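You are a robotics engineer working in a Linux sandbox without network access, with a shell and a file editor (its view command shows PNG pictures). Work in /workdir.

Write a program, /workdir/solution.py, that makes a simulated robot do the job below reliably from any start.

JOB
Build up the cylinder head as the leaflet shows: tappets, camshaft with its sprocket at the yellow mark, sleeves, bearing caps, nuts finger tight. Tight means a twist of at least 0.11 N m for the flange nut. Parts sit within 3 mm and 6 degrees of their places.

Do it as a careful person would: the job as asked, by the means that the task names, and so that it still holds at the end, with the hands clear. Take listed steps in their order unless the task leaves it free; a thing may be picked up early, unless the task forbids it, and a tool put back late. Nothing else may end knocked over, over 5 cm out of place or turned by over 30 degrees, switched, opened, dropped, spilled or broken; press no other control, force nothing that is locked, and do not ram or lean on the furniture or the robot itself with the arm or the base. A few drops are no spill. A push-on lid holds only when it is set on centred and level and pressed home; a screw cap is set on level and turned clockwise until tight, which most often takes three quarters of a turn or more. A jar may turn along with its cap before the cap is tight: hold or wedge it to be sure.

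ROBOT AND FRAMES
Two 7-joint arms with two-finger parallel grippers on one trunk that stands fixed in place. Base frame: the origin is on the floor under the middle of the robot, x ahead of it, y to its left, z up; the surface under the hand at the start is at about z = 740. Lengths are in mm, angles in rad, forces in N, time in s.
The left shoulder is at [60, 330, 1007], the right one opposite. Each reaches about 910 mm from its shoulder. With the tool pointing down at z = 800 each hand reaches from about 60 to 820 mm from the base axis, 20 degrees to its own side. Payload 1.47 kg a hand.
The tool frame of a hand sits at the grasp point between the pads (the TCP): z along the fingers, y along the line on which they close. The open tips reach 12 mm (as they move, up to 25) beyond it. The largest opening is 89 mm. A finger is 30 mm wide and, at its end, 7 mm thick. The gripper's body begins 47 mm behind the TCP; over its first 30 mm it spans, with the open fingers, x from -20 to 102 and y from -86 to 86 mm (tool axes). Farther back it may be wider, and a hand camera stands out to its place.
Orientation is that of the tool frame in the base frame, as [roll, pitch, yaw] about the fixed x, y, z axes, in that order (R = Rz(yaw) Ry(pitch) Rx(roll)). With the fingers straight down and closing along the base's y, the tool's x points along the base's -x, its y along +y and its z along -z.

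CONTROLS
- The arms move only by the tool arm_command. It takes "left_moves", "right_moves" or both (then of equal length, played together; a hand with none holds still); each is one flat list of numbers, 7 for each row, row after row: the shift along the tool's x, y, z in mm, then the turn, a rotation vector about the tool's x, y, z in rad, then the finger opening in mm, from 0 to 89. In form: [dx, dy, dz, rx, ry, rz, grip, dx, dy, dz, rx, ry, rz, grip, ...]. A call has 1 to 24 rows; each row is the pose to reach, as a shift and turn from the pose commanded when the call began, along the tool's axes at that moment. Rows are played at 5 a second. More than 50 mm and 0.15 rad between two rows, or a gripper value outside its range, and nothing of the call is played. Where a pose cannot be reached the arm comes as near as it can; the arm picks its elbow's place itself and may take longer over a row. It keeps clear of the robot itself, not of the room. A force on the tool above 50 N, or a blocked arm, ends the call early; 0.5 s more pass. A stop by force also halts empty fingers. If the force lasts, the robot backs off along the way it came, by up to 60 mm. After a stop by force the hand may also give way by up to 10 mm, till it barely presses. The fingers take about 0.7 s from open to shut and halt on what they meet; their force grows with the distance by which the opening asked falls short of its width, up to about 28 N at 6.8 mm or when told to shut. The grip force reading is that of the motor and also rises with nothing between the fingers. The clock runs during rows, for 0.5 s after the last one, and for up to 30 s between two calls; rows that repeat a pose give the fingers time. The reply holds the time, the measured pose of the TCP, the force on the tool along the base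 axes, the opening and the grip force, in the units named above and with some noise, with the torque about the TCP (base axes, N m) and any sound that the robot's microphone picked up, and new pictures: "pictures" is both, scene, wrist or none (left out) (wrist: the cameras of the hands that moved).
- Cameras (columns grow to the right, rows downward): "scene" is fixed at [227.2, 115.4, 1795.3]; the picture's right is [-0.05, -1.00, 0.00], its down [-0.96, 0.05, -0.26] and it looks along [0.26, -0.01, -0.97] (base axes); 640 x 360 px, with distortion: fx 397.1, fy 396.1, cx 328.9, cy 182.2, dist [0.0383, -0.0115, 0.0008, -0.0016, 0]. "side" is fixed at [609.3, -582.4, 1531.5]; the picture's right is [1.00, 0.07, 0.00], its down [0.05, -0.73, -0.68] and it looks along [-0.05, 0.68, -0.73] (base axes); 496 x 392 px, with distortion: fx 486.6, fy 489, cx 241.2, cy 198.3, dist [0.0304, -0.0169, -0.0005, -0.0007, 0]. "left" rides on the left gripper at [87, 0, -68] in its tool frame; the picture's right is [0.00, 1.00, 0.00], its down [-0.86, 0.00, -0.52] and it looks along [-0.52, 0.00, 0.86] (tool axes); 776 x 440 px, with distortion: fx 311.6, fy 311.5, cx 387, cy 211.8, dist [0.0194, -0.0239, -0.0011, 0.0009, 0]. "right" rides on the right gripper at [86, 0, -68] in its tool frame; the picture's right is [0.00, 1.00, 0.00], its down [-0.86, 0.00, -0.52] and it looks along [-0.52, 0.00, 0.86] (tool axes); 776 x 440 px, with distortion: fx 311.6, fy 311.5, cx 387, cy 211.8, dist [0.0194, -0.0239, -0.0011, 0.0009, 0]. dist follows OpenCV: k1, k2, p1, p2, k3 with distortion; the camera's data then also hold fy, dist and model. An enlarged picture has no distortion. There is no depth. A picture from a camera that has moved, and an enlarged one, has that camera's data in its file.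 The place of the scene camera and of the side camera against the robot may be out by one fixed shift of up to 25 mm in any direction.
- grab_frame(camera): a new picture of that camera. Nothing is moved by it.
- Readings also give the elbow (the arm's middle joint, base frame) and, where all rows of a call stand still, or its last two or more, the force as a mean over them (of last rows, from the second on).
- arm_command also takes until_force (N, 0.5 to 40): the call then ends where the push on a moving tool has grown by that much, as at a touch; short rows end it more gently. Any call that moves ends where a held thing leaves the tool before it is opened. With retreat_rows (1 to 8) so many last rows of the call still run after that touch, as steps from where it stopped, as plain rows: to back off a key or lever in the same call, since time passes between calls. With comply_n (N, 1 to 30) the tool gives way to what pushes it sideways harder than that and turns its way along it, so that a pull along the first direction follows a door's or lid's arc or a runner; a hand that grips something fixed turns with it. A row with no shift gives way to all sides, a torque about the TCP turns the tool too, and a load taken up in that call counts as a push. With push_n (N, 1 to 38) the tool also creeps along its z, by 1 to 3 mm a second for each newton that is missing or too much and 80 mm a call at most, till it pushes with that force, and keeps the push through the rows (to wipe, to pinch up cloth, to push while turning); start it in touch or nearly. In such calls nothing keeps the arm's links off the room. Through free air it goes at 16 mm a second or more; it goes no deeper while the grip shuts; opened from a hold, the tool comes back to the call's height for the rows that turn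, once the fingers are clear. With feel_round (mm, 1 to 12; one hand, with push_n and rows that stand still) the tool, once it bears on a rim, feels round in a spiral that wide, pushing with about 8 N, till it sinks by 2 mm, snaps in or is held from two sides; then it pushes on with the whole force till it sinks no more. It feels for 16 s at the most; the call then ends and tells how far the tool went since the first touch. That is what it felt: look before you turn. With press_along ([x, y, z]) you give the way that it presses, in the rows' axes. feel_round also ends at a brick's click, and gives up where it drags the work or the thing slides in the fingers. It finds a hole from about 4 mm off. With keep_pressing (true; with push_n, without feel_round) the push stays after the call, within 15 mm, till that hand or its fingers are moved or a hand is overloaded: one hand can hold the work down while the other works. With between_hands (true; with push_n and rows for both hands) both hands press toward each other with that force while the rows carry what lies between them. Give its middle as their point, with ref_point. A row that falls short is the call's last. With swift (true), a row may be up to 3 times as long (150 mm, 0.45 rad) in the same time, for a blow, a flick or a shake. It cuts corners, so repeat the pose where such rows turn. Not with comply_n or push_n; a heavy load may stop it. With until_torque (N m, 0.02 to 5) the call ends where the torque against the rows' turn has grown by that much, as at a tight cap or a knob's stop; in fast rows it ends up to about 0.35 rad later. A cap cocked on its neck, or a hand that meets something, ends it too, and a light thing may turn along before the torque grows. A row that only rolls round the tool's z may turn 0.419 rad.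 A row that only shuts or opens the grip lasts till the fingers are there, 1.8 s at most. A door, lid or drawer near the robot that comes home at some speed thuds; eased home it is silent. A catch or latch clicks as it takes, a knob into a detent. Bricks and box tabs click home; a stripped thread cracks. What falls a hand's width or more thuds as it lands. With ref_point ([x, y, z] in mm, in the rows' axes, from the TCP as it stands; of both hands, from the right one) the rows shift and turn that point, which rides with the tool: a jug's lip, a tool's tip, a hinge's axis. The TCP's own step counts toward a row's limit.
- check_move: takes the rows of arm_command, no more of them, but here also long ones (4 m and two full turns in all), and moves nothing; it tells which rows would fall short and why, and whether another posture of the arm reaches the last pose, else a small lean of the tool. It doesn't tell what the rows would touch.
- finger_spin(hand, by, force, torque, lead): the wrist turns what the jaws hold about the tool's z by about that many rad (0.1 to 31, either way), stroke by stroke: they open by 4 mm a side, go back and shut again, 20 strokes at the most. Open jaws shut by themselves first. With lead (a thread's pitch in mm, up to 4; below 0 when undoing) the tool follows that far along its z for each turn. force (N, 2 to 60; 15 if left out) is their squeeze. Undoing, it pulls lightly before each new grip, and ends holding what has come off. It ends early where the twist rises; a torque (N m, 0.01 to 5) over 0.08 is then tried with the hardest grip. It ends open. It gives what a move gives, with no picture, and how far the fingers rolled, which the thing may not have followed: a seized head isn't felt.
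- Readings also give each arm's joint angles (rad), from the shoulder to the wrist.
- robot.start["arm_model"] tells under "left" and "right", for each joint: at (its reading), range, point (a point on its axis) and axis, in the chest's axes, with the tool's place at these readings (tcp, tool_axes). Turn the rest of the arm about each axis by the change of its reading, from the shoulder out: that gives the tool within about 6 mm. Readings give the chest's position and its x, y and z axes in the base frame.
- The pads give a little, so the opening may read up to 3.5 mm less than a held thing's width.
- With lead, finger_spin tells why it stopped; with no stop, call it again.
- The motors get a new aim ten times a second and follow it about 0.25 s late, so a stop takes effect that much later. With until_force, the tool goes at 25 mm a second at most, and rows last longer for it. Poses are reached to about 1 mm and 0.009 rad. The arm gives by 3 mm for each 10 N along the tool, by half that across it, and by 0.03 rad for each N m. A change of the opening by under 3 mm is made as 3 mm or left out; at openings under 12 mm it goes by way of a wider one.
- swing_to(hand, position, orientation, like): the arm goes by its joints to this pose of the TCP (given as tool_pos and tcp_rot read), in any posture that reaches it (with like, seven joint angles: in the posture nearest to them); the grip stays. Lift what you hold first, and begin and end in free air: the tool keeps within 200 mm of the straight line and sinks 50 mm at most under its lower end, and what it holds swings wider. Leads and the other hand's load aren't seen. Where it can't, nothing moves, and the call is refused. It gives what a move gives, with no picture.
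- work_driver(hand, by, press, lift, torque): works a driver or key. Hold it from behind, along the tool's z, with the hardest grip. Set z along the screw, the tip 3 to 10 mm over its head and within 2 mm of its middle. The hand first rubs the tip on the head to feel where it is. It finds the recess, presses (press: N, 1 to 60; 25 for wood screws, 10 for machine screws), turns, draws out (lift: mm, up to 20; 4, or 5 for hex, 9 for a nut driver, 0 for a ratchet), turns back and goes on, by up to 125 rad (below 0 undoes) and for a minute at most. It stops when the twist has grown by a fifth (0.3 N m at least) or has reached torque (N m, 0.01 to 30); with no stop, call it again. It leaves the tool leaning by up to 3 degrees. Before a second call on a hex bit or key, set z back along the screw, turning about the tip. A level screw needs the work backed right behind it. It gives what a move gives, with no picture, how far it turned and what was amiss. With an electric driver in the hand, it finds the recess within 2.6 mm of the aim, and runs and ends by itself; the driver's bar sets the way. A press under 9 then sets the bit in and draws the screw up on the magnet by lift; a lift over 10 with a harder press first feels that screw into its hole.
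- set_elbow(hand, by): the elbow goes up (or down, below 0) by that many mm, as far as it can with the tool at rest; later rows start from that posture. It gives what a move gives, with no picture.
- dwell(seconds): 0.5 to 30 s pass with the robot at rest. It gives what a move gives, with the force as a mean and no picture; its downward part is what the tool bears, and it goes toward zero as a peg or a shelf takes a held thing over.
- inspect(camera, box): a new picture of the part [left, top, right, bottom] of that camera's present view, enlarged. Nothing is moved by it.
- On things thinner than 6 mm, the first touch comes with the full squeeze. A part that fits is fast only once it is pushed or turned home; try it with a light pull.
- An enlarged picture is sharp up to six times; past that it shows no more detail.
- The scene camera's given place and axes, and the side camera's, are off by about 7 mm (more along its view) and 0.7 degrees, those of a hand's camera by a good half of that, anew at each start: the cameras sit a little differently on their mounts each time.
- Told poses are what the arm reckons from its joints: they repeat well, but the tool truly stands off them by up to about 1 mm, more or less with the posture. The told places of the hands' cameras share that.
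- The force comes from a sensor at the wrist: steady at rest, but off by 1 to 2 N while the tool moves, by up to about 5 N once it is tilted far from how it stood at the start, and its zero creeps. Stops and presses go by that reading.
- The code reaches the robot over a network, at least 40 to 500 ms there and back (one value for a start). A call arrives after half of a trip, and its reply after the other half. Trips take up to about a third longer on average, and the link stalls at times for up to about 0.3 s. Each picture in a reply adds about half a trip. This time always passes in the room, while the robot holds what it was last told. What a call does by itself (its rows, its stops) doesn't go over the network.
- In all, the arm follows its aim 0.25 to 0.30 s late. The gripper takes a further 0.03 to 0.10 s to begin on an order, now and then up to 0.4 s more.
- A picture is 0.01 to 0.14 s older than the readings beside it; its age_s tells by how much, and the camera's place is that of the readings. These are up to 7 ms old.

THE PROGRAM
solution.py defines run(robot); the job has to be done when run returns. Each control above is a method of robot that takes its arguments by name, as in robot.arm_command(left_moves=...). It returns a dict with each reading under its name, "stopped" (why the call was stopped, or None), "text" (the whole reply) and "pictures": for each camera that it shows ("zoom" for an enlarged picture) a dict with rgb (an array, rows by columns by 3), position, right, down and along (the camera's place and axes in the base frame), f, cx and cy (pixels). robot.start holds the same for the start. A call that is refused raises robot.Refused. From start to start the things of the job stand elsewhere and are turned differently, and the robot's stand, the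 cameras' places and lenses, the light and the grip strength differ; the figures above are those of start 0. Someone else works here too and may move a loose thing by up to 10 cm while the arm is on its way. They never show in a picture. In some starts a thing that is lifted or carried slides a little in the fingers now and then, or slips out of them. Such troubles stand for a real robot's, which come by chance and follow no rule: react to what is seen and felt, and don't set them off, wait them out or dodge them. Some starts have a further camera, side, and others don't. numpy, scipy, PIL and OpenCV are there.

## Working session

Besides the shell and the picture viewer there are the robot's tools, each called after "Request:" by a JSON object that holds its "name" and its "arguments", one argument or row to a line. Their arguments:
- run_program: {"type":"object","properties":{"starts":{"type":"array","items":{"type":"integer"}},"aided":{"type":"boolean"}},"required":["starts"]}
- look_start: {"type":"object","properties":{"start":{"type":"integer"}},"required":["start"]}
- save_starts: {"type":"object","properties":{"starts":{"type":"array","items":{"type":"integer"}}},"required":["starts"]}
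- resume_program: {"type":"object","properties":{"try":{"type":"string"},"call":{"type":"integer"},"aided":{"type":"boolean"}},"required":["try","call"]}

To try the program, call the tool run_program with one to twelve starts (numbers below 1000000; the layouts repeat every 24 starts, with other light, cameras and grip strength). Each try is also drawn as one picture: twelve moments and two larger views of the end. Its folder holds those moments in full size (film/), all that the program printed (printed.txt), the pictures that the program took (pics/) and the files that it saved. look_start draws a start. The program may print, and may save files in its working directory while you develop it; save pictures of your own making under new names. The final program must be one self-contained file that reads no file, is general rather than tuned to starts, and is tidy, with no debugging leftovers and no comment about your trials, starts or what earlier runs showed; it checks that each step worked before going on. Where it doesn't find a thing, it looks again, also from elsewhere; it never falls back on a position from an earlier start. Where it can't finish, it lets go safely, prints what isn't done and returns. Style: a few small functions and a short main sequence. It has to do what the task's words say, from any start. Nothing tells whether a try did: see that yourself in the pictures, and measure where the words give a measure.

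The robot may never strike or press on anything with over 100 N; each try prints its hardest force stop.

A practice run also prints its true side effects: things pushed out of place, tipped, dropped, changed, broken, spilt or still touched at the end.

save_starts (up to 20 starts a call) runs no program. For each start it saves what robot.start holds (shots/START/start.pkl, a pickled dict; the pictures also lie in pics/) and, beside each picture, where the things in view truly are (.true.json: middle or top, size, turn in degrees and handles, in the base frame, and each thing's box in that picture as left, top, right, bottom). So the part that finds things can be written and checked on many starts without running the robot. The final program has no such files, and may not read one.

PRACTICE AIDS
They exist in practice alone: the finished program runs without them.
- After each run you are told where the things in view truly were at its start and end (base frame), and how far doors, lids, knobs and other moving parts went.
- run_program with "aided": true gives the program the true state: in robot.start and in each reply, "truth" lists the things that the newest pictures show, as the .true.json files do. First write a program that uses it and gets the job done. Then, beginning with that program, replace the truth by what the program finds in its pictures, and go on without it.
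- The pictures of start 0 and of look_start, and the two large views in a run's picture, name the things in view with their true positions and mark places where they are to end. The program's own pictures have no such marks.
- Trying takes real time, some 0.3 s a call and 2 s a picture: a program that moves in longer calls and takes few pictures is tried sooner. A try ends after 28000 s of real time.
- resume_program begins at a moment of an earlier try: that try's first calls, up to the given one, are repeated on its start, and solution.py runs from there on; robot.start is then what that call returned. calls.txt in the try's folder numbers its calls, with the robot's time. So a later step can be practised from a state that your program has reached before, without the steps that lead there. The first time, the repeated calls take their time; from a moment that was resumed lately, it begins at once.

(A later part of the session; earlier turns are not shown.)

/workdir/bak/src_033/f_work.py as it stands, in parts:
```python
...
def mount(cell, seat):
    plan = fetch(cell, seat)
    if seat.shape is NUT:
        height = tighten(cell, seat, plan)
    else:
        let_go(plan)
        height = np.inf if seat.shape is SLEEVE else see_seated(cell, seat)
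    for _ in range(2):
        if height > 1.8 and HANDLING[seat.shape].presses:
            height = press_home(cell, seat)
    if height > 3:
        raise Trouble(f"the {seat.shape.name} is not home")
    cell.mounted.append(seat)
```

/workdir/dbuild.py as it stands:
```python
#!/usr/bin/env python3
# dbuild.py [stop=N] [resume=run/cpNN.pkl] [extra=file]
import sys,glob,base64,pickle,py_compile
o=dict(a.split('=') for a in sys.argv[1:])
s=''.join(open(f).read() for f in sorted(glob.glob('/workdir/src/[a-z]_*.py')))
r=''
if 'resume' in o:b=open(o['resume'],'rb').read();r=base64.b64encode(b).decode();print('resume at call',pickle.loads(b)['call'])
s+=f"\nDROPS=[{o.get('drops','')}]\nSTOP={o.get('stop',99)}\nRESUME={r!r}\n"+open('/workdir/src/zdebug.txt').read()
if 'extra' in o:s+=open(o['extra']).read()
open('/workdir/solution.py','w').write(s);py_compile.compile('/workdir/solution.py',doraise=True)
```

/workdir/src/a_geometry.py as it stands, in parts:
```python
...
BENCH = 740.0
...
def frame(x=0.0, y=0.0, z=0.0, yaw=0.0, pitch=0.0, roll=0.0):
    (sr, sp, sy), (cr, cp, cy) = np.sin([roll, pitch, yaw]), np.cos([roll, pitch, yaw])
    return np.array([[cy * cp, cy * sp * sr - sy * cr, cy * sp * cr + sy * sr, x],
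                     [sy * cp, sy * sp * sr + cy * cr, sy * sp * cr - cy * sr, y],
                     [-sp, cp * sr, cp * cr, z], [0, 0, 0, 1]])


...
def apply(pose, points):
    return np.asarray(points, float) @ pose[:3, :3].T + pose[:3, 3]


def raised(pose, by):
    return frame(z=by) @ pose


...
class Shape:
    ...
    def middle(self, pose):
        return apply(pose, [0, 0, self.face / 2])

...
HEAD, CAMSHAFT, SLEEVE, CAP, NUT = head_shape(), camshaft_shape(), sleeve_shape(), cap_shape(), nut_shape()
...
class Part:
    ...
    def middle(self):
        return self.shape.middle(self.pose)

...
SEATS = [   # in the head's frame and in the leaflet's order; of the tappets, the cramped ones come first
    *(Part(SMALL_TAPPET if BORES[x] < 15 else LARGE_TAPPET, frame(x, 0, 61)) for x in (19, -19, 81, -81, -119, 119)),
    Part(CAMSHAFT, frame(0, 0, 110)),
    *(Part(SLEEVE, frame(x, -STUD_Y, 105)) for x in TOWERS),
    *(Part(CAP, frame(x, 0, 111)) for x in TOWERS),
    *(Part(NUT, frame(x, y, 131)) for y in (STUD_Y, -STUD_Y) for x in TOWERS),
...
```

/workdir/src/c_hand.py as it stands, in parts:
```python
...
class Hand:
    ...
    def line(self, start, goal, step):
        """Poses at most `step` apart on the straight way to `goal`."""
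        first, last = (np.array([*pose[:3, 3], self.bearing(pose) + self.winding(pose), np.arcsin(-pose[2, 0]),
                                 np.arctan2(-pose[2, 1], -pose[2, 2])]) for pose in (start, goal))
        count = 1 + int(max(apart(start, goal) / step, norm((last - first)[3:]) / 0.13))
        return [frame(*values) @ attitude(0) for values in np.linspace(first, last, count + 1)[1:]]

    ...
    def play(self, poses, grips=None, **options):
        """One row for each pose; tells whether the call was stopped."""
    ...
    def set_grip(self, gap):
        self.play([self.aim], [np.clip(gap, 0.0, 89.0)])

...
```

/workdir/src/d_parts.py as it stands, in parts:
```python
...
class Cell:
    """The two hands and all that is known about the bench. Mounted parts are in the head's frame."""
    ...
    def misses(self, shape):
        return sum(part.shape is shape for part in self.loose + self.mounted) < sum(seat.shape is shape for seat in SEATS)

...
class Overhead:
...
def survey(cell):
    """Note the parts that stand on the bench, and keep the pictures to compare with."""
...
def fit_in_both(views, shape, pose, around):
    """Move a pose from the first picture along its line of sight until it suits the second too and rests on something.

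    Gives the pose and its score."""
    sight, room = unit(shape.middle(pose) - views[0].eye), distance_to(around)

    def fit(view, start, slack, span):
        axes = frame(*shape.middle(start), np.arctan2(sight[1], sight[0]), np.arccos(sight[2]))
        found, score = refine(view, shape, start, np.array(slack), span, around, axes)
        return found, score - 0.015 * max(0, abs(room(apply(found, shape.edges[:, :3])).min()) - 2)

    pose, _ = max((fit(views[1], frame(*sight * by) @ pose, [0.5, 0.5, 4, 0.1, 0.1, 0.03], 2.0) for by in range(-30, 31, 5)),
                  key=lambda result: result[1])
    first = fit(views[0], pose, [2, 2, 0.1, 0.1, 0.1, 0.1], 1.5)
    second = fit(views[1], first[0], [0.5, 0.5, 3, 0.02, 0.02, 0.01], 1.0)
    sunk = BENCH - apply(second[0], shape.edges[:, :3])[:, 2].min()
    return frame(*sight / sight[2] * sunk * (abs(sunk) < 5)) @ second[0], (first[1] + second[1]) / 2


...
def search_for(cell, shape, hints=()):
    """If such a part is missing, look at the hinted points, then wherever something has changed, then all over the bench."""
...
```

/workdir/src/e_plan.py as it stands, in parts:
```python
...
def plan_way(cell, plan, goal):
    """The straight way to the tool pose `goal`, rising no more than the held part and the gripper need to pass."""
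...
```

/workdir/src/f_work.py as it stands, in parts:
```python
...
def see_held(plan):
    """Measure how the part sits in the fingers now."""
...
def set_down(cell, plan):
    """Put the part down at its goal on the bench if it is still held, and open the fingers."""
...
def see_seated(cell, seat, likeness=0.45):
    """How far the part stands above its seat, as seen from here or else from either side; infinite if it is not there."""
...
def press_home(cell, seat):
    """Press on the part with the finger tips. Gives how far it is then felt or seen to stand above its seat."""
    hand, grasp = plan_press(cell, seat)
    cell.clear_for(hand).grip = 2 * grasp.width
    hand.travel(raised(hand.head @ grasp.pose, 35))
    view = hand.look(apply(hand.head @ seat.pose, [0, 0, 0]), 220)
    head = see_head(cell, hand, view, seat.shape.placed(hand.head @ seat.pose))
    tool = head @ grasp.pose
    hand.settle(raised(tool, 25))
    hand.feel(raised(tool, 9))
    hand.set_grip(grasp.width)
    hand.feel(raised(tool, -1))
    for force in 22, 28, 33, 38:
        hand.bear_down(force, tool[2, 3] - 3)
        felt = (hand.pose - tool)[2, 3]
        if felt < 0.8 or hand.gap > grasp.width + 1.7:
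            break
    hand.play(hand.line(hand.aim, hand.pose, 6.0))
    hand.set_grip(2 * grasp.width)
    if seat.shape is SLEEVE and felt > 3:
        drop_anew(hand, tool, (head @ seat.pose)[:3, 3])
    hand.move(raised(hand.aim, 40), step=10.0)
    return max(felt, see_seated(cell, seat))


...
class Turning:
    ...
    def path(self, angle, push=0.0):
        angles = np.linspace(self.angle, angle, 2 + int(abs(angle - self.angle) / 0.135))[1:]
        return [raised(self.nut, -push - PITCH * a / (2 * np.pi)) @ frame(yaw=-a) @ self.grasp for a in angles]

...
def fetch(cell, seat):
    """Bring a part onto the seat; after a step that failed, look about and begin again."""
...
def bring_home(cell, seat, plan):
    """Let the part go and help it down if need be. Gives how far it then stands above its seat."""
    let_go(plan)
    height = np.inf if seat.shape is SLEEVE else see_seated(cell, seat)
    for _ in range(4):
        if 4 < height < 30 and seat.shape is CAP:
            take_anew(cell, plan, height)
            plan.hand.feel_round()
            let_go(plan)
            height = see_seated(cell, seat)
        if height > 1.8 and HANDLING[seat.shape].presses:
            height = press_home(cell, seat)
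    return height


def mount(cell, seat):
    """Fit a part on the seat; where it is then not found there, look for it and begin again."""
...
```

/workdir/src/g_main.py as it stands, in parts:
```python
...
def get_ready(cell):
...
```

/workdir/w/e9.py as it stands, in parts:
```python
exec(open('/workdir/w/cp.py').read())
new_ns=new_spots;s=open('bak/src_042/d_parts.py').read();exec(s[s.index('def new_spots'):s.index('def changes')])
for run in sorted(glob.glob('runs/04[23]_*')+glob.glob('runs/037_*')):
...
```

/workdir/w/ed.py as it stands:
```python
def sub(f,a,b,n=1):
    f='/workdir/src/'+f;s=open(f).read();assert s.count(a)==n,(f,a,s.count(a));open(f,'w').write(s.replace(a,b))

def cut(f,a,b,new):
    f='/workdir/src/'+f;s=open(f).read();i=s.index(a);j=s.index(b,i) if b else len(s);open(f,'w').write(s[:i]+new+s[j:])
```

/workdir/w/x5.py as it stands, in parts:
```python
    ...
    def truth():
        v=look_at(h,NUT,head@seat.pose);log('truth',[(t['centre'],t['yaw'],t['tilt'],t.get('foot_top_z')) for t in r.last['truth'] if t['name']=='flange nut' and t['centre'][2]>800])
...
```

```bash
cd /workdir && python3 - <<'E'
exec(open('/workdir/w/ed.py').read())
sub('d_parts.py','''    first = fit(views[0], pose, [2, 2, 0.1, 0.1, 0.1, 0.1], 1.5)
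    second = fit(views[1], first[0], [0.5, 0.5, 3, 0.02, 0.02, 0.01], 1.0)
    sunk = BENCH - apply(second[0], shape.edges[:, :3])[:, 2].min()
    return frame(*sight / sight[2] * sunk * (abs(sunk) < 5)) @ second[0], (first[1] + second[1]) / 2
''','''    for _ in range(2):
        pose, first = fit(views[0], pose, [2, 2, 0.1, 0.1, 0.1, 0.1], 1.5)
        pose, second = fit(views[1], pose, [0.5, 0.5, 3, 0.02, 0.02, 0.01], 1.0)
    sunk = BENCH - apply(pose, shape.edges[:, :3])[:, 2].min()
    return frame(*sight / sight[2] * sunk * (abs(sunk) < 5)) @ pose, (first + second) / 2
''',1)
sub('f_work.py','    return max(felt, see_seated(cell, seat))','    return max(felt - 0.6, see_seated(cell, seat))',1)
sub('f_work.py','if height > 1.8 and','if height > 1.2 and',1)
E
OMP_NUM_THREADS=1 python3 w/r80b.py & (OMP_NUM_THREADS=1 python3 w/d9.py 1 14 > /tmp/d9_old.txt); wait; cat /tmp/d9_old.txt; cat w/d3.py | head -40
```

```text
[676.24 -98.88 739.  ] -90.61830637087195
    [696.13 172.44 752.95] [-0.08  0.04 -1.  ] [-0.96  0.26  0.08] 0.64 298
    [706.17 185.6  764.61] [0.13 0.42 0.9 ] [-0.3  -0.85  0.44] 0.83 423
    [706.14 185.31 764.72] [-0.14 -0.42 -0.9 ] [-0.3  -0.85  0.44] 0.85 347
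    [706.23 185.51 764.6 ] [-0.12 -0.42 -0.9 ] [-0.3  -0.85  0.44] 0.85 345
[716.52 207.19 750.15] -> [706.17 185.6  764.61] [0.13 0.42 0.9 ] [-0.3  -0.85  0.44] 0.8313444176276035 41.86915373802185
False bearing cap left [705. 181.] [   1.  -23. -110.]>[ -0.   3. -30.] w19.7 bite[-11.    -0.    20.99] tip 25.0 goal [515. 104. 740.] d3
11 nut (85, -80) z1 l [  0  11 172] w18 g199 s38 f3.0 b19 | r [  0   8 171] w18 g197 s34 f2.7 b16 t11
2 sle (-103, -26) z1 l [  0  -5 -11] w12 g2 s0 f2.3 b5 | r [  0 -17  -6] w12 g2 s1 f1.8 b6 t28
8 nut (31, -80) z1 l [ 0 -4  0] w18 g2 s16 f-1.7 b-8 | r [0 0 1] w18 g3 s1 f-1.3 b-10 t9
13 sma (49, -21) z0 l [  0 -19 -13] w28 g2 s1 f3.6 b15 | r [  0 -17 -13] w28 g2 s1 f3.6 b12 t23
13 nut (114, -80) z-0 l [  0 -26   0] w18 g2 s4 f2.6 b6 | r [  0   0 173] w18 g3 s38 f6.3 b15 t14
16 sle (125, -40) z1 l [  0 -42   2] w12 g3 s7 f3.6 b38 | r [0 0 8] w12 g2 s0 f4.9 b12 t26
8 lar (37, -87) z0 l [  0   7 164] w28 g2 s39 f3.9 b16 | r [  0   3 164] w28 g2 s34 f4.0 b8 t23
8 nut (-96, -23) z-0 l [ 23  -1 -43] w18 g22 s1 f-0.9 b4 | r [ 28  16 -35] w18 g28 s5 f-1.8 b-10 t18
0 sle (-162, -84) z0 l [   5  -55 -125] w17 g31 s16 f1.8 b6 | r [  0 -28  31] w19 g60 s5 f1.2 b4 t15
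3 nut (-64, -37) z-0 l [  2  -1 -49] w18 g128 s0 f1.1 b4 | r [  0   2 -50] w18 g8 s3 f-0.9 b-1 t24
19 sma (36, -87) z-1 l [  0 -31   4] w28 g2 s5 f4.7 b9 | r [ 0  3 18] w28 g2 s0 f3.3 b6 t29
17 nut (-23, 31) z-0 l [-15  -8 -50] w12 g31 s7 f1.0 b5 | r [-16 -12 -49] w12 g25 s9 f-0.6 b2 t28
15 sle (-148, -85) z1 l [ 0  2 14] w12 g2 s0 f9.7 b11 | r [  0 -31  22] w12 g2 s5 f6.0 b20 t18
19 lar (-104, -31) z0 l [  0  -5 -53] w28 g2 s0 f9.9 b32 | r [  0 -14 -53] w28 g2 s2 f9.4 b35 t26
exec(open('w/dd.py').read())
V=len(sys.argv)>1 and sys.argv[1]=='v'
def DEBUG(*a):
    SC.append(float(a[-1]))
    if V:print(*a)
class H:
    def travel(s,*a):pass
    def camera_over(s,*a):pass
    def look(s,*a):return s.v.pop(0)
ims=[];OUT=[]
for r in [a for a in sys.argv[1:] if a!='v'] or RUNS:
    D=load(r);ref={d['n']:d for d in D if d['kind'] in('ref','mid')};now=[d for d in D if d['kind']=='now']
    end=next((i for i,d in enumerate(D) if d['kind']=='cam'),len(D));close=[d for d in D[:end] if d['kind']=='close']
    c=cell_of(r,now[0]['state']);c.found=[Part(SH[n],p) for n,p in ref[0]['state']['loose'] if n!='camshaft']
    spots={}
    for sh in {NAME[d['target']['name']] for d in close}:
        spots[sh]=[(d['n'],p) for d in now for p in new_spots(c,Overhead(view(d),view(d).eye,300),view(ref[d['n']]),sh)]
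    T=np.array([d['target']['centre'] for d in close])
    0 and print(r,'false spots',[(sh.name[:3],n,*apply(inv(c.head),p).astype(int).tolist()) for sh in spots for n,p in spots[sh] if norm(T-p,axis=1).min()>35])
    for a,b in zip(close[::2],close[1::2]):
        t=a['target'];sh=NAME[t['name']];tc=np.array(t['centre']);mine=[(n,p) for n,p in spots[sh] if norm(p-tc)<35]
        p=mine[0][1] if mine else tc+[3,3,-8];h=H();vs=[view(a),view(b)];h.v=list(vs);n=len(c.loose);t0=time.time()
        vantage=lambda *a:(h,[0,0]);SC=[0];examine(c,sh,p);q=c.loose.pop() if len(c.loose)>n else None
        print(' ',len(ims)//2,sh.name,apply(inv(c.head),tc).round(),t['tilt'],len(mine),'->',q and (q.middle-tc,int(np.degrees(np.arccos(q.pose[2,2])))),max(SC),'t%.0f'%(time.time()-t0),flush=True)
        OUT.append((r,now[0]['state'],sh.name,q and q.pose,t))
        for v in vs:
            im=v.raw[:,:,::-1].copy()
            if q:dots(im,v,sh.visible(q.pose,v.eye)[0])
            ims.append(cv2.putText(cv2.resize(im[50:390,218:558],(190,190),interpolation=cv2.INTER_AREA),str(len(ims)//2),(3,14),0,.5,(0,0,255)))
mont(ims,8,f'w/{r}.png');pickle.dump(OUT,open(f'w/fallen_{r}.pkl','wb'))
```

```bash
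cd /workdir && cat > w/x_cap.py <<'E'

ROW=[];N=[0]
class Again(Exception):pass
def flush():
    if ROW:print(*ROW)
    ROW[:]=[]
def insert(cell,plan):
    h=plan.hand;seat=inv(cell.head)@plan.goal;plan.home=h.head@seat@inv(plan.held);goal=raised(plan.home,40)
    see_held(plan);ROW.append('OK');flush();N[0]+=1
    if N[0]>6:raise SystemExit
    goals=[*plan_way(cell,plan,goal),goal];path=[p for a,b in zip((h.aim,*goals),goals) for p in h.line(a,b,20.)]
    k=int(RNG.integers(1,len(path)));first=max(0,k-20)
    if first:h.play(path[:first])
    rows=path[first:k+2];h.play(rows,([h.grip]*(k-1-first)+[min(89,h.gap+8)]*3)[:len(rows)]);h.set_grip(0)
    ROW.append('[%d] drop%s'%(CALLS[0],apply(inv(cell.head),(path[k]@plan.held)[:3,3]).astype(int)));log(ROW[-1])
    plan.goal=plan.start;set_down(cell,plan);search_for(cell,CAP,[CAP.middle(plan.goal)]);raise Again
def told(r,c,s,hints=()):
    if s is CAP and len(hints):
        p=None if c.misses(CAP) else c.loose[-1]
        t=p and min(TR or [([0,0,0],0)],key=lambda t:norm(t[0]-p.middle))
        ROW.append('LOST%s;'%TR if not p else 'at%s up%.1f end%.1f e%.0f/%d;'%(apply(inv(c.head),p.middle).astype(int),p.pose[2,2],p.pose[2,1],norm(t[0]-p.middle),abs(t[1]-np.degrees(np.arccos(np.clip(p.pose[2,2],-1,1))))))
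TR=[]
wrap('examine',None,lambda r,c,s,p:TR.extend(t for t in truth('cap') if t not in TR))
wrap('search_for',lambda *a:TR.clear(),told)
wrap('pick',lambda c,p:p.part.shape is CAP and ROW.append('w%.0f>%s'%(p.grasp.width,'%.1f'%p.goal[2,2] if p.on_bench else 'seat')))
def run(robot):
    robot=ROBOT[0]=Counting(robot);cell=Cell(robot)
    try:
        get_ready(cell);survey(cell);mount(cell,SEATS[6]);survey(cell)
        while not cell.misses(CAP):
            try:fetch(cell,SEATS[9+N[0]%2])
            except Again:pass
    except SystemExit:pass
    except Trouble as e:log(traceback.format_exc());ROW.append(e)
    finally:flush();pickle.dump(SEEN,open('seen.pkl','wb'))
    print('real %.0f s'%(time.time()-T0))
E
./dbuild.py extra=w/x_cap.py
```

```text
(no output)
```

Request:
{"name": "run_program", "arguments": {
  "starts": [1,4,7,8,13,15,17,22],
  "aided": true
}}

```text
start 1: the program crashed; ended at 186 s after 99 calls; force stops 0; side effects: none; picture: runs/048_start1/film.png
truly, at the start (base frame, mm): small tappet middle [458.0, 168.0, 754.0], turned -21.0 degrees; large tappet middle [477.0, -54.0, 754.0], turned -102.0 degrees; large tappet middle [510.0, -229.0, 754.0], turned -111.0 degrees; small tappet middle [475.0, 92.0, 754.0], turned -133.0 degrees; small tappet middle [475.0, 16.0, 754.0], turned -159.0 degrees; large tappet middle [451.0, -239.0, 754.0], turned -104.0 degrees; camshaft middle [546.0, -7.0, 774.0], turned -89.0 degrees; dowel sleeve middle [555.0, 260.0, 748.0], turned -161.0 degrees; bearing cap middle [614.0, 304.0, 750.0], turned 85.0 degrees; dowel sleeve middle [515.0, 221.0, 748.0], turned -95.0 degrees; bearing cap middle [636.0, 236.0, 750.0], turned 73.0 degrees; flange nut middle [624.0, -197.0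, 746.0], turned -157.0 degrees; flange nut middle [745.0, -246.0, 746.0], turned 91.0 degrees; flange nut middle [636.0, -315.0, 746.0], turned -16.0 degrees; flange nut middle [776.0, -197.0, 746.0], turned 158.0 degrees; camshaft rest middle [545.0, 9.0, 757.0], turned -89.0 degrees
truly, at the end (base frame, mm): small tappet middle [458.0, 168.0, 754.0], turned -21.0 degrees; large tappet middle [477.0, -54.0, 754.0], turned -102.0 degrees; large tappet middle [510.0, -229.0, 754.0], turned -111.0 degrees; small tappet middle [475.0, 92.0, 754.0], turned -133.0 degrees; small tappet middle [475.0, 16.0, 754.0], turned -159.0 degrees; large tappet middle [451.0, -239.0, 754.0], turned -104.0 degrees; camshaft middle [597.0, -9.0, 761.0], turned -88.0 degrees; dowel sleeve middle [555.0, 260.0, 748.0], turned -161.0 degrees; bearing cap middle [614.0, 304.0, 750.0], turned 85.0 degrees; dowel sleeve middle [515.0, 221.0, 748.0], turned -95.0 degrees; bearing cap middle [636.0, 236.0, 750.0], turned 73.0 degrees; flange nut middle [516.0, 177.0, 746.0], turned -27.0 degrees; flange nut middle [745.0, -246.0, 746.0], turned 91.0 degrees; flange nut middle [636.0, -315.0, 746.0], turned -16.0 degrees; flange nut middle [776.0, -197.0, 746.0], turned 158.0 degrees; camshaft rest middle [545.0, 9.0, 757.0], turned -89.0 degrees
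OK
[97] drop[-12 -90 102] at[-188 -158    5] up1.0 end-0.0 e924/0;
Traceback (most recent call last):
  File "solution.py", line 1794, in run
    get_ready(cell);survey(cell);mount(cell,SEATS[6]);survey(cell)
                                 ~~~~~^^^^^^^^^^^^^^^
  File "solution.py", line 1691, in g
    try:r=f(*a,**k)
          ~^^^^^^^^
  File "solution.py", line 1593, in mount
    plan = fetch(cell, seat)
  File "solution.py", line 1562, in fetch
    insert(cell, plan)
    ~~~~~~^^^^^^^^^^^^
  File "solution.py", line 1781, in insert
    plan.goal=plan.start;set_down(cell,plan);search_for(cell,CAP,[CAP.middle(plan.goal)]);raise Again
                                                                                          ^^^^^^^^^^^
<run_path>.Again

start 4: the program crashed; ended at 177 s after 99 calls; force stops 0; side effects: none; picture: runs/048_start4/film.png
truly, at the start (base frame, mm): small tappet middle [458.0, 161.0, 754.0], turned 2.0 degrees; large tappet middle [465.0, -25.0, 754.0], turned 150.0 degrees; large tappet middle [539.0, -204.0, 754.0], turned -76.0 degrees; small tappet middle [423.0, 81.0, 754.0], turned 74.0 degrees; small tappet middle [482.0, 93.0, 754.0], turned -16.0 degrees; large tappet middle [464.0, -154.0, 754.0], turned 51.0 degrees; camshaft middle [576.0, -9.0, 774.0], turned -84.0 degrees; dowel sleeve middle [491.0, 280.0, 748.0], turned 35.0 degrees; bearing cap middle [752.0, 256.0, 750.0], turned -13.0 degrees; dowel sleeve middle [526.0, 227.0, 748.0], turned -1.0 degrees; bearing cap middle [660.0, 268.0, 750.0], turned 156.0 degrees; flange nut middle [614.0, -208.0, 746.0], turned 132.0 degrees; flange nut middle [824.0, -245.0, 746.0], turned -152.0 degrees; flange nut middle [546.0, -300.0, 746.0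], turned 147.0 degrees; flange nut middle [759.0, -314.0, 746.0], turned -105.0 degrees
truly, at the end (base frame, mm): small tappet middle [458.0, 161.0, 754.0], turned 2.0 degrees; large tappet middle [451.0, -8.0, 754.0], turned 144.0 degrees; large tappet middle [539.0, -204.0, 754.0], turned -76.0 degrees; small tappet middle [423.0, 81.0, 754.0], turned 74.0 degrees; small tappet middle [482.0, 93.0, 754.0], turned -16.0 degrees; large tappet middle [464.0, -154.0, 754.0], turned 51.0 degrees; camshaft middle [528.0, 41.0, 774.0], turned -125.0 degrees; dowel sleeve middle [491.0, 280.0, 748.0], turned 35.0 degrees; bearing cap middle [752.0, 256.0, 750.0], turned -13.0 degrees; dowel sleeve middle [526.0, 227.0, 748.0], turned -1.0 degrees; bearing cap middle [660.0, 268.0, 750.0], turned 156.0 degrees; flange nut middle [614.0, -208.0, 746.0], turned 132.0 degrees; flange nut middle [824.0, -245.0, 746.0], turned -152.0 degrees; flange nut middle [546.0, -300.0, 746.0], turned 147.0 degrees; flange nut middle [759.0, -314.0, 746.0], turned -105.0 degrees; camshaft rest middle [534.0, 52.0, 757.0], turned -125.0 degrees
OK
[97] drop[ -2 -32 162] at[318  42   6] up1.0 end0.0 e1109/0;
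Traceback (most recent call last):
  File "solution.py", line 1794, in run
    get_ready(cell);survey(cell);mount(cell,SEATS[6]);survey(cell)
                                 ~~~~~^^^^^^^^^^^^^^^
  File "solution.py", line 1691, in g
    try:r=f(*a,**k)
          ~^^^^^^^^
  File "solution.py", line 1593, in mount
    plan = fetch(cell, seat)
  File "solution.py", line 1562, in fetch
    insert(cell, plan)
    ~~~~~~^^^^^^^^^^^^
  File "solution.py", line 1781, in insert
    plan.goal=plan.start;set_down(cell,plan);search_for(cell,CAP,[CAP.middle(plan.goal)]);raise Again
                                                                                          ^^^^^^^^^^^
<run_path>.Again

start 7: the program crashed; ended at 215 s after 105 calls; force stops 0; side effects: none; picture: runs/048_start7/film.png
truly, at the start (base frame, mm): small tappet middle [503.0, 33.0, 754.0], turned -78.0 degrees; large tappet middle [390.0, -132.0, 754.0], turned -67.0 degrees; large tappet middle [408.0, -206.0, 754.0], turned -105.0 degrees; small tappet middle [473.0, 138.0, 754.0], turned 63.0 degrees; small tappet middle [395.0, -39.0, 754.0], turned -83.0 degrees; large tappet middle [497.0, -388.0, 754.0], turned 72.0 degrees; camshaft middle [496.0, -163.0, 774.0], turned -92.0 degrees; dowel sleeve middle [580.0, 210.0, 748.0], turned -132.0 degrees; bearing cap middle [659.0, 210.0, 750.0], turned -49.0 degrees; dowel sleeve middle [396.0, 15.0, 748.0], turned 164.0 degrees; bearing cap middle [705.0, 108.0, 750.0], turned -91.0 degrees; flange nut middle [584.0, -371.0, 746.0], turned -160.0 degrees; flange nut middle [621.0, -305.0, 746.0], turned 22.0 degrees; flange nut middle [583.0, -485.0, 746.0], turned 162.0 degrees; flange nut middle [637.0, -387.0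, 746.0], turned 10.0 degrees; camshaft rest middle [496.0, -147.0, 757.0], turned -92.0 degrees
truly, at the end (base frame, mm): small tappet middle [503.0, 33.0, 754.0], turned -78.0 degrees; large tappet middle [390.0, -132.0, 754.0], turned -67.0 degrees; large tappet middle [408.0, -206.0, 754.0], turned -105.0 degrees; small tappet middle [473.0, 138.0, 754.0], turned 63.0 degrees; small tappet middle [395.0, -39.0, 754.0], turned -83.0 degrees; large tappet middle [497.0, -388.0, 754.0], turned 72.0 degrees; camshaft middle [642.0, -110.0, 856.0], turned -89.0 degrees; dowel sleeve middle [580.0, 210.0, 748.0], turned -132.0 degrees; bearing cap middle [659.0, 210.0, 750.0], turned -49.0 degrees; dowel sleeve middle [396.0, 15.0, 748.0], turned 164.0 degrees; bearing cap middle [705.0, 108.0, 750.0], turned -91.0 degrees; flange nut middle [584.0, -371.0, 746.0], turned -160.0 degrees; flange nut middle [450.0, -4.0, 746.0], turned 12.0 degrees; flange nut middle [583.0, -485.0, 746.0], turned 162.0 degrees; flange nut middle [637.0, -387.0, 746.0], turned 10.0 degrees; leaflet middle [847.0, -183.0, 873.0], turned -102.0 degrees
OK
[103] drop[  1   0 162] at[ -85 -190    6] up1.0 end-0.0 e871/0;
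Traceback (most recent call last):
  File "solution.py", line 1794, in run
    get_ready(cell);survey(cell);mount(cell,SEATS[6]);survey(cell)
                                 ~~~~~^^^^^^^^^^^^^^^
  File "solution.py", line 1691, in g
    try:r=f(*a,**k)
          ~^^^^^^^^
  File "solution.py", line 1593, in mount
    plan = fetch(cell, seat)
  File "solution.py", line 1562, in fetch
    insert(cell, plan)
    ~~~~~~^^^^^^^^^^^^
  File "solution.py", line 1781, in insert
    plan.goal=plan.start;set_down(cell,plan);search_for(cell,CAP,[CAP.middle(plan.goal)]);raise Again
                                                                                          ^^^^^^^^^^^
<run_path>.Again

start 8: the program crashed; ended at 176 s after 112 calls; force stops 0; side effects: none; picture: runs/048_start8/film.png
truly, at the start (base frame, mm): small tappet middle [474.0, 70.0, 754.0], turned -139.0 degrees; large tappet middle [457.0, -163.0, 754.0], turned 167.0 degrees; large tappet middle [399.0, -191.0, 754.0], turned -6.0 degrees; small tappet middle [427.0, -13.0, 754.0], turned 68.0 degrees; small tappet middle [475.0, -95.0, 754.0], turned -97.0 degrees; large tappet middle [464.0, -267.0, 754.0], turned -53.0 degrees; camshaft middle [548.0, -72.0, 774.0], turned -87.0 degrees; dowel sleeve middle [541.0, 193.0, 748.0], turned 114.0 degrees; bearing cap middle [697.0, 171.0, 750.0], turned 76.0 degrees; dowel sleeve middle [556.0, 137.0, 748.0], turned 115.0 degrees; bearing cap middle [698.0, 113.0, 750.0], turned -63.0 degrees; flange nut middle [576.0, -278.0, 746.0], turned 19.0 degrees; flange nut middle [702.0, -337.0, 746.0], turned 46.0 degrees; flange nut middle [531.0, -266.0, 746.0], turned -73.0 degrees; flange nut middle [644.0, -487.0, 746.0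], turned -9.0 degrees; camshaft rest middle [546.0, -57.0, 757.0], turned -87.0 degrees
truly, at the end (base frame, mm): small tappet middle [474.0, 70.0, 754.0], turned -139.0 degrees; large tappet middle [457.0, -163.0, 754.0], turned 167.0 degrees; large tappet middle [399.0, -191.0, 754.0], turned -6.0 degrees; small tappet middle [427.0, -13.0, 754.0], turned 68.0 degrees; small tappet middle [475.0, -95.0, 754.0], turned -97.0 degrees; large tappet middle [464.0, -267.0, 754.0], turned -53.0 degrees; camshaft middle [551.0, -70.0, 774.0], turned -87.0 degrees; dowel sleeve middle [541.0, 193.0, 748.0], turned 114.0 degrees; bearing cap middle [697.0, 171.0, 750.0], turned 76.0 degrees; dowel sleeve middle [556.0, 137.0, 748.0], turned 115.0 degrees; bearing cap middle [698.0, 113.0, 750.0], turned -63.0 degrees; flange nut middle [576.0, -278.0, 746.0], turned 19.0 degrees; flange nut middle [702.0, -337.0, 746.0], turned 46.0 degrees; flange nut middle [531.0, -266.0, 746.0], turned -73.0 degrees; flange nut middle [644.0, -487.0, 746.0], turned -9.0 degrees; camshaft rest middle [550.0, -57.0, 757.0], turned -87.0 degrees
OK
[110] drop[ -40 -118   61] at[  91 -276   13] up1.0 end0.0 e874/0;
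Traceback (most recent call last):
  File "solution.py", line 1794, in run
    get_ready(cell);survey(cell);mount(cell,SEATS[6]);survey(cell)
                                 ~~~~~^^^^^^^^^^^^^^^
  File "solution.py", line 1691, in g
    try:r=f(*a,**k)
          ~^^^^^^^^
  File "solution.py", line 1593, in mount
    plan = fetch(cell, seat)
  File "solution.py", line 1562, in fetch
    insert(cell, plan)
    ~~~~~~^^^^^^^^^^^^
  File "solution.py", line 1781, in insert
    plan.goal=plan.start;set_down(cell,plan);search_for(cell,CAP,[CAP.middle(plan.goal)]);raise Again
                                                                                          ^^^^^^^^^^^
<run_path>.Again

start 13: the program crashed; ended at 276 s after 157 calls; force stops 0; side effects: none; picture: runs/048_start13/film.png
truly, at the start (base frame, mm): small tappet middle [599.0, 181.0, 754.0], turned 154.0 degrees; large tappet middle [486.0, -45.0, 754.0], turned -171.0 degrees; large tappet middle [615.0, -233.0, 754.0], turned -1.0 degrees; small tappet middle [485.0, 169.0, 754.0], turned -99.0 degrees; small tappet middle [543.0, 34.0, 754.0], turned -70.0 degrees; large tappet middle [498.0, -180.0, 754.0], turned -95.0 degrees; camshaft middle [612.0, -8.0, 774.0], turned -93.0 degrees; dowel sleeve middle [635.0, 288.0, 748.0], turned 72.0 degrees; bearing cap middle [729.0, 273.0, 750.0], turned -102.0 degrees; dowel sleeve middle [575.0, 247.0, 748.0], turned 174.0 degrees; bearing cap middle [768.0, 220.0, 750.0], turned -103.0 degrees; flange nut middle [667.0, -224.0, 746.0], turned 170.0 degrees; flange nut middle [739.0, -211.0, 746.0], turned -30.0 degrees; flange nut middle [539.0, -255.0, 746.0], turned 30.0 degrees; flange nut middle [742.0, -263.0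, 746.0], turned -6.0 degrees; plug boot middle [482.0, -392.0, 749.0], turned 177.0 degrees
truly, at the end (base frame, mm): small tappet middle [599.0, 181.0, 754.0], turned 154.0 degrees; large tappet middle [486.0, -45.0, 754.0], turned -171.0 degrees; large tappet middle [615.0, -233.0, 754.0], turned -1.0 degrees; small tappet middle [485.0, 169.0, 754.0], turned -99.0 degrees; small tappet middle [543.0, 34.0, 754.0], turned -70.0 degrees; large tappet middle [498.0, -180.0, 754.0], turned -95.0 degrees; camshaft middle [743.0, -10.0, 855.0], turned -93.0 degrees; dowel sleeve middle [635.0, 288.0, 748.0], turned 72.0 degrees; bearing cap middle [729.0, 273.0, 750.0], turned -102.0 degrees; dowel sleeve middle [575.0, 247.0, 748.0], turned 174.0 degrees; bearing cap middle [768.0, 220.0, 750.0], turned -103.0 degrees; flange nut middle [667.0, -224.0, 746.0], turned 170.0 degrees; flange nut middle [793.0, -242.0, 746.0], turned -30.0 degrees; flange nut middle [539.0, -255.0, 746.0], turned 30.0 degrees; flange nut middle [742.0, -263.0, 746.0], turned -6.0 degrees; camshaft rest middle [613.0, 8.0, 757.0], turned -93.0 degrees
TROUBLE 137 pick a part has been moved
OK
[155] drop[  1 -10 162] at[242  63   5] up1.0 end0.0 e1116/0;
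Traceback (most recent call last):
  File "solution.py", line 1794, in run
    get_ready(cell);survey(cell);mount(cell,SEATS[6]);survey(cell)
                                 ~~~~~^^^^^^^^^^^^^^^
  File "solution.py", line 1691, in g
    try:r=f(*a,**k)
          ~^^^^^^^^
  File "solution.py", line 1593, in mount
    plan = fetch(cell, seat)
  File "solution.py", line 1562, in fetch
    insert(cell, plan)
    ~~~~~~^^^^^^^^^^^^
  File "solution.py", line 1781, in insert
    plan.goal=plan.start;set_down(cell,plan);search_for(cell,CAP,[CAP.middle(plan.goal)]);raise Again
                                                                                          ^^^^^^^^^^^
<run_path>.Again

start 15: the program crashed; ended at 197 s after 98 calls; force stops 0; side effects: none; picture: runs/048_start15/film.png
truly, at the start (base frame, mm): small tappet middle [497.0, 257.0, 754.0], turned -164.0 degrees; large tappet middle [492.0, 40.0, 754.0], turned -84.0 degrees; large tappet middle [542.0, -148.0, 754.0], turned -108.0 degrees; small tappet middle [492.0, 203.0, 754.0], turned 166.0 degrees; small tappet middle [495.0, -36.0, 754.0], turned -91.0 degrees; large tappet middle [504.0, -88.0, 754.0], turned -67.0 degrees; camshaft middle [591.0, 65.0, 774.0], turned -94.0 degrees; dowel sleeve middle [539.0, 249.0, 748.0], turned -3.0 degrees; bearing cap middle [648.0, 337.0, 750.0], turned -86.0 degrees; dowel sleeve middle [586.0, 284.0, 748.0], turned -129.0 degrees; bearing cap middle [736.0, 317.0, 750.0], turned 38.0 degrees; flange nut middle [608.0, -149.0, 746.0], turned -109.0 degrees; flange nut middle [664.0, -112.0, 746.0], turned -142.0 degrees; flange nut middle [710.0, -238.0, 746.0], turned -66.0 degrees; flange nut middle [820.0, -105.0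, 746.0], turned -93.0 degrees; plug boot middle [522.0, -345.0, 749.0], turned -176.0 degrees
truly, at the end (base frame, mm): small tappet middle [497.0, 257.0, 754.0], turned -164.0 degrees; large tappet middle [483.0, 40.0, 754.0], turned -83.0 degrees; large tappet middle [542.0, -148.0, 754.0], turned -108.0 degrees; small tappet middle [492.0, 203.0, 754.0], turned 166.0 degrees; small tappet middle [495.0, -36.0, 754.0], turned -91.0 degrees; large tappet middle [504.0, -88.0, 754.0], turned -67.0 degrees; camshaft middle [572.0, 63.0, 760.0], turned -90.0 degrees; dowel sleeve middle [539.0, 249.0, 748.0], turned -3.0 degrees; bearing cap middle [648.0, 337.0, 750.0], turned -86.0 degrees; dowel sleeve middle [586.0, 284.0, 748.0], turned -129.0 degrees; bearing cap middle [736.0, 317.0, 750.0], turned 38.0 degrees; flange nut middle [608.0, -149.0, 746.0], turned -109.0 degrees; flange nut middle [486.0, 118.0, 746.0], turned -162.0 degrees; flange nut middle [710.0, -238.0, 746.0], turned -66.0 degrees; flange nut middle [820.0, -105.0, 746.0], turned -93.0 degrees; camshaft rest middle [525.0, 81.0, 757.0], turned -86.0 degrees
OK
[96] drop[ -4 -72 114] at[ -53 -237    6] up1.0 end0.0 e897/0;
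Traceback (most recent call last):
  File "solution.py", line 1794, in run
    get_ready(cell);survey(cell);mount(cell,SEATS[6]);survey(cell)
                                 ~~~~~^^^^^^^^^^^^^^^
  File "solution.py", line 1691, in g
    try:r=f(*a,**k)
          ~^^^^^^^^
  File "solution.py", line 1593, in mount
    plan = fetch(cell, seat)
  File "solution.py", line 1562, in fetch
    insert(cell, plan)
    ~~~~~~^^^^^^^^^^^^
  File "solution.py", line 1781, in insert
    plan.goal=plan.start;set_down(cell,plan);search_for(cell,CAP,[CAP.middle(plan.goal)]);raise Again
                                                                                          ^^^^^^^^^^^
<run_path>.Again

start 17: the program crashed; ended at 192 s after 99 calls; force stops 0; side effects: none; picture: runs/048_start17/film.png
truly, at the start (base frame, mm): small tappet middle [345.0, 59.0, 754.0], turned -29.0 degrees; large tappet middle [349.0, -143.0, 754.0], turned -14.0 degrees; large tappet middle [340.0, -215.0, 754.0], turned -67.0 degrees; small tappet middle [326.0, -18.0, 754.0], turned -78.0 degrees; small tappet middle [347.0, -88.0, 754.0], turned -95.0 degrees; large tappet middle [501.0, -355.0, 754.0], turned -57.0 degrees; camshaft middle [432.0, -74.0, 774.0], turned -82.0 degrees; dowel sleeve middle [490.0, 197.0, 748.0], turned 136.0 degrees; bearing cap middle [654.0, 136.0, 750.0], turned 106.0 degrees; dowel sleeve middle [516.0, 162.0, 748.0], turned 165.0 degrees; bearing cap middle [556.0, 129.0, 750.0], turned 9.0 degrees; flange nut middle [565.0, -305.0, 746.0], turned 142.0 degrees; flange nut middle [699.0, -180.0, 746.0], turned -157.0 degrees; flange nut middle [610.0, -415.0, 746.0], turned -88.0 degrees; flange nut middle [703.0, -295.0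, 746.0], turned -104.0 degrees; camshaft rest middle [429.0, -58.0, 757.0], turned -82.0 degrees
truly, at the end (base frame, mm): small tappet middle [345.0, 59.0, 754.0], turned -29.0 degrees; large tappet middle [349.0, -143.0, 754.0], turned -14.0 degrees; large tappet middle [340.0, -215.0, 754.0], turned -67.0 degrees; small tappet middle [326.0, -18.0, 754.0], turned -78.0 degrees; small tappet middle [347.0, -88.0, 754.0], turned -95.0 degrees; large tappet middle [501.0, -355.0, 754.0], turned -57.0 degrees; camshaft middle [593.0, -113.0, 849.0], turned -87.0 degrees; dowel sleeve middle [490.0, 197.0, 748.0], turned 136.0 degrees; bearing cap middle [654.0, 136.0, 750.0], turned 106.0 degrees; dowel sleeve middle [516.0, 162.0, 748.0], turned 165.0 degrees; bearing cap middle [556.0, 129.0, 750.0], turned 9.0 degrees; flange nut middle [416.0, 126.0, 746.0], turned 143.0 degrees; flange nut middle [699.0, -180.0, 746.0], turned -157.0 degrees; flange nut middle [610.0, -415.0, 746.0], turned -88.0 degrees; flange nut middle [703.0, -295.0, 746.0], turned -104.0 degrees; camshaft rest middle [429.0, -58.0, 757.0], turned -82.0 degrees
OK
[97] drop[  0   0 162] at[-234 -162    6] up1.0 end0.0 e864/1;
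Traceback (most recent call last):
  File "solution.py", line 1794, in run
    get_ready(cell);survey(cell);mount(cell,SEATS[6]);survey(cell)
                                 ~~~~~^^^^^^^^^^^^^^^
  File "solution.py", line 1691, in g
    try:r=f(*a,**k)
          ~^^^^^^^^
  File "solution.py", line 1593, in mount
    plan = fetch(cell, seat)
  File "solution.py", line 1562, in fetch
    insert(cell, plan)
    ~~~~~~^^^^^^^^^^^^
  File "solution.py", line 1781, in insert
    plan.goal=plan.start;set_down(cell,plan);search_for(cell,CAP,[CAP.middle(plan.goal)]);raise Again
                                                                                          ^^^^^^^^^^^
<run_path>.Again

start 22: the program crashed; ended at 263 s after 132 calls; force stops 0; side effects: none; picture: runs/048_start22/film.png
truly, at the start (base frame, mm): small tappet middle [573.0, 95.0, 754.0], turned 43.0 degrees; large tappet middle [566.0, -20.0, 754.0], turned -76.0 degrees; large tappet middle [555.0, -126.0, 754.0], turned 23.0 degrees; small tappet middle [563.0, 41.0, 754.0], turned -100.0 degrees; small tappet middle [508.0, -28.0, 754.0], turned 65.0 degrees; large tappet middle [550.0, -257.0, 754.0], turned 60.0 degrees; camshaft middle [631.0, -20.0, 774.0], turned -94.0 degrees; dowel sleeve middle [559.0, 234.0, 748.0], turned 157.0 degrees; bearing cap middle [848.0, 234.0, 750.0], turned -53.0 degrees; dowel sleeve middle [619.0, 229.0, 748.0], turned 155.0 degrees; bearing cap middle [731.0, 211.0, 750.0], turned -83.0 degrees; flange nut middle [794.0, -236.0, 746.0], turned -84.0 degrees; flange nut middle [692.0, -255.0, 746.0], turned 54.0 degrees; flange nut middle [784.0, -335.0, 746.0], turned 78.0 degrees; flange nut middle [684.0, -300.0, 746.0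], turned -107.0 degrees; plug boot middle [502.0, -412.0, 749.0], turned 176.0 degrees
truly, at the end (base frame, mm): small tappet middle [573.0, 95.0, 754.0], turned 43.0 degrees; large tappet middle [566.0, -20.0, 754.0], turned -76.0 degrees; large tappet middle [555.0, -126.0, 754.0], turned 23.0 degrees; small tappet middle [563.0, 41.0, 754.0], turned -100.0 degrees; small tappet middle [508.0, -28.0, 754.0], turned 65.0 degrees; large tappet middle [550.0, -257.0, 754.0], turned 60.0 degrees; camshaft middle [662.0, -20.0, 780.0], turned -101.0 degrees; dowel sleeve middle [559.0, 234.0, 748.0], turned 157.0 degrees; bearing cap middle [848.0, 234.0, 750.0], turned -53.0 degrees; dowel sleeve middle [619.0, 229.0, 748.0], turned 155.0 degrees; bearing cap middle [731.0, 211.0, 750.0], turned -83.0 degrees; flange nut middle [590.0, 124.0, 748.0], turned 12.0 degrees; flange nut middle [692.0, -255.0, 746.0], turned 54.0 degrees; flange nut middle [784.0, -335.0, 746.0], turned 78.0 degrees; flange nut middle [684.0, -300.0, 746.0], turned -107.0 degrees; camshaft rest middle [632.0, -7.0, 757.0], turned -88.0 degrees
OK
[130] drop[  -6 -111   62] at[-130 -185    7] up-0.2 end-1.0 e961/101;
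Traceback (most recent call last):
  File "solution.py", line 1794, in run
    get_ready(cell);survey(cell);mount(cell,SEATS[6]);survey(cell)
                                 ~~~~~^^^^^^^^^^^^^^^
  File "solution.py", line 1691, in g
    try:r=f(*a,**k)
          ~^^^^^^^^
  File "solution.py", line 1593, in mount
    plan = fetch(cell, seat)
  File "solution.py", line 1562, in fetch
    insert(cell, plan)
    ~~~~~~^^^^^^^^^^^^
  File "solution.py", line 1781, in insert
    plan.goal=plan.start;set_down(cell,plan);search_for(cell,CAP,[CAP.middle(plan.goal)]);raise Again
                                                                                          ^^^^^^^^^^^
<run_path>.Again
```

```bash
cd /workdir && python3 - <<'E'
s=open('w/x_cap.py').read()
s=s.replace("def insert(cell,plan):\n","_ins=insert\ndef insert(cell,plan):\n    if plan.part.shape is not CAP:return _ins(cell,plan)\n")
open('w/x_cap.py','w').write(s)
E
./dbuild.py extra=w/x_cap.py
```

```text
(no output)
```

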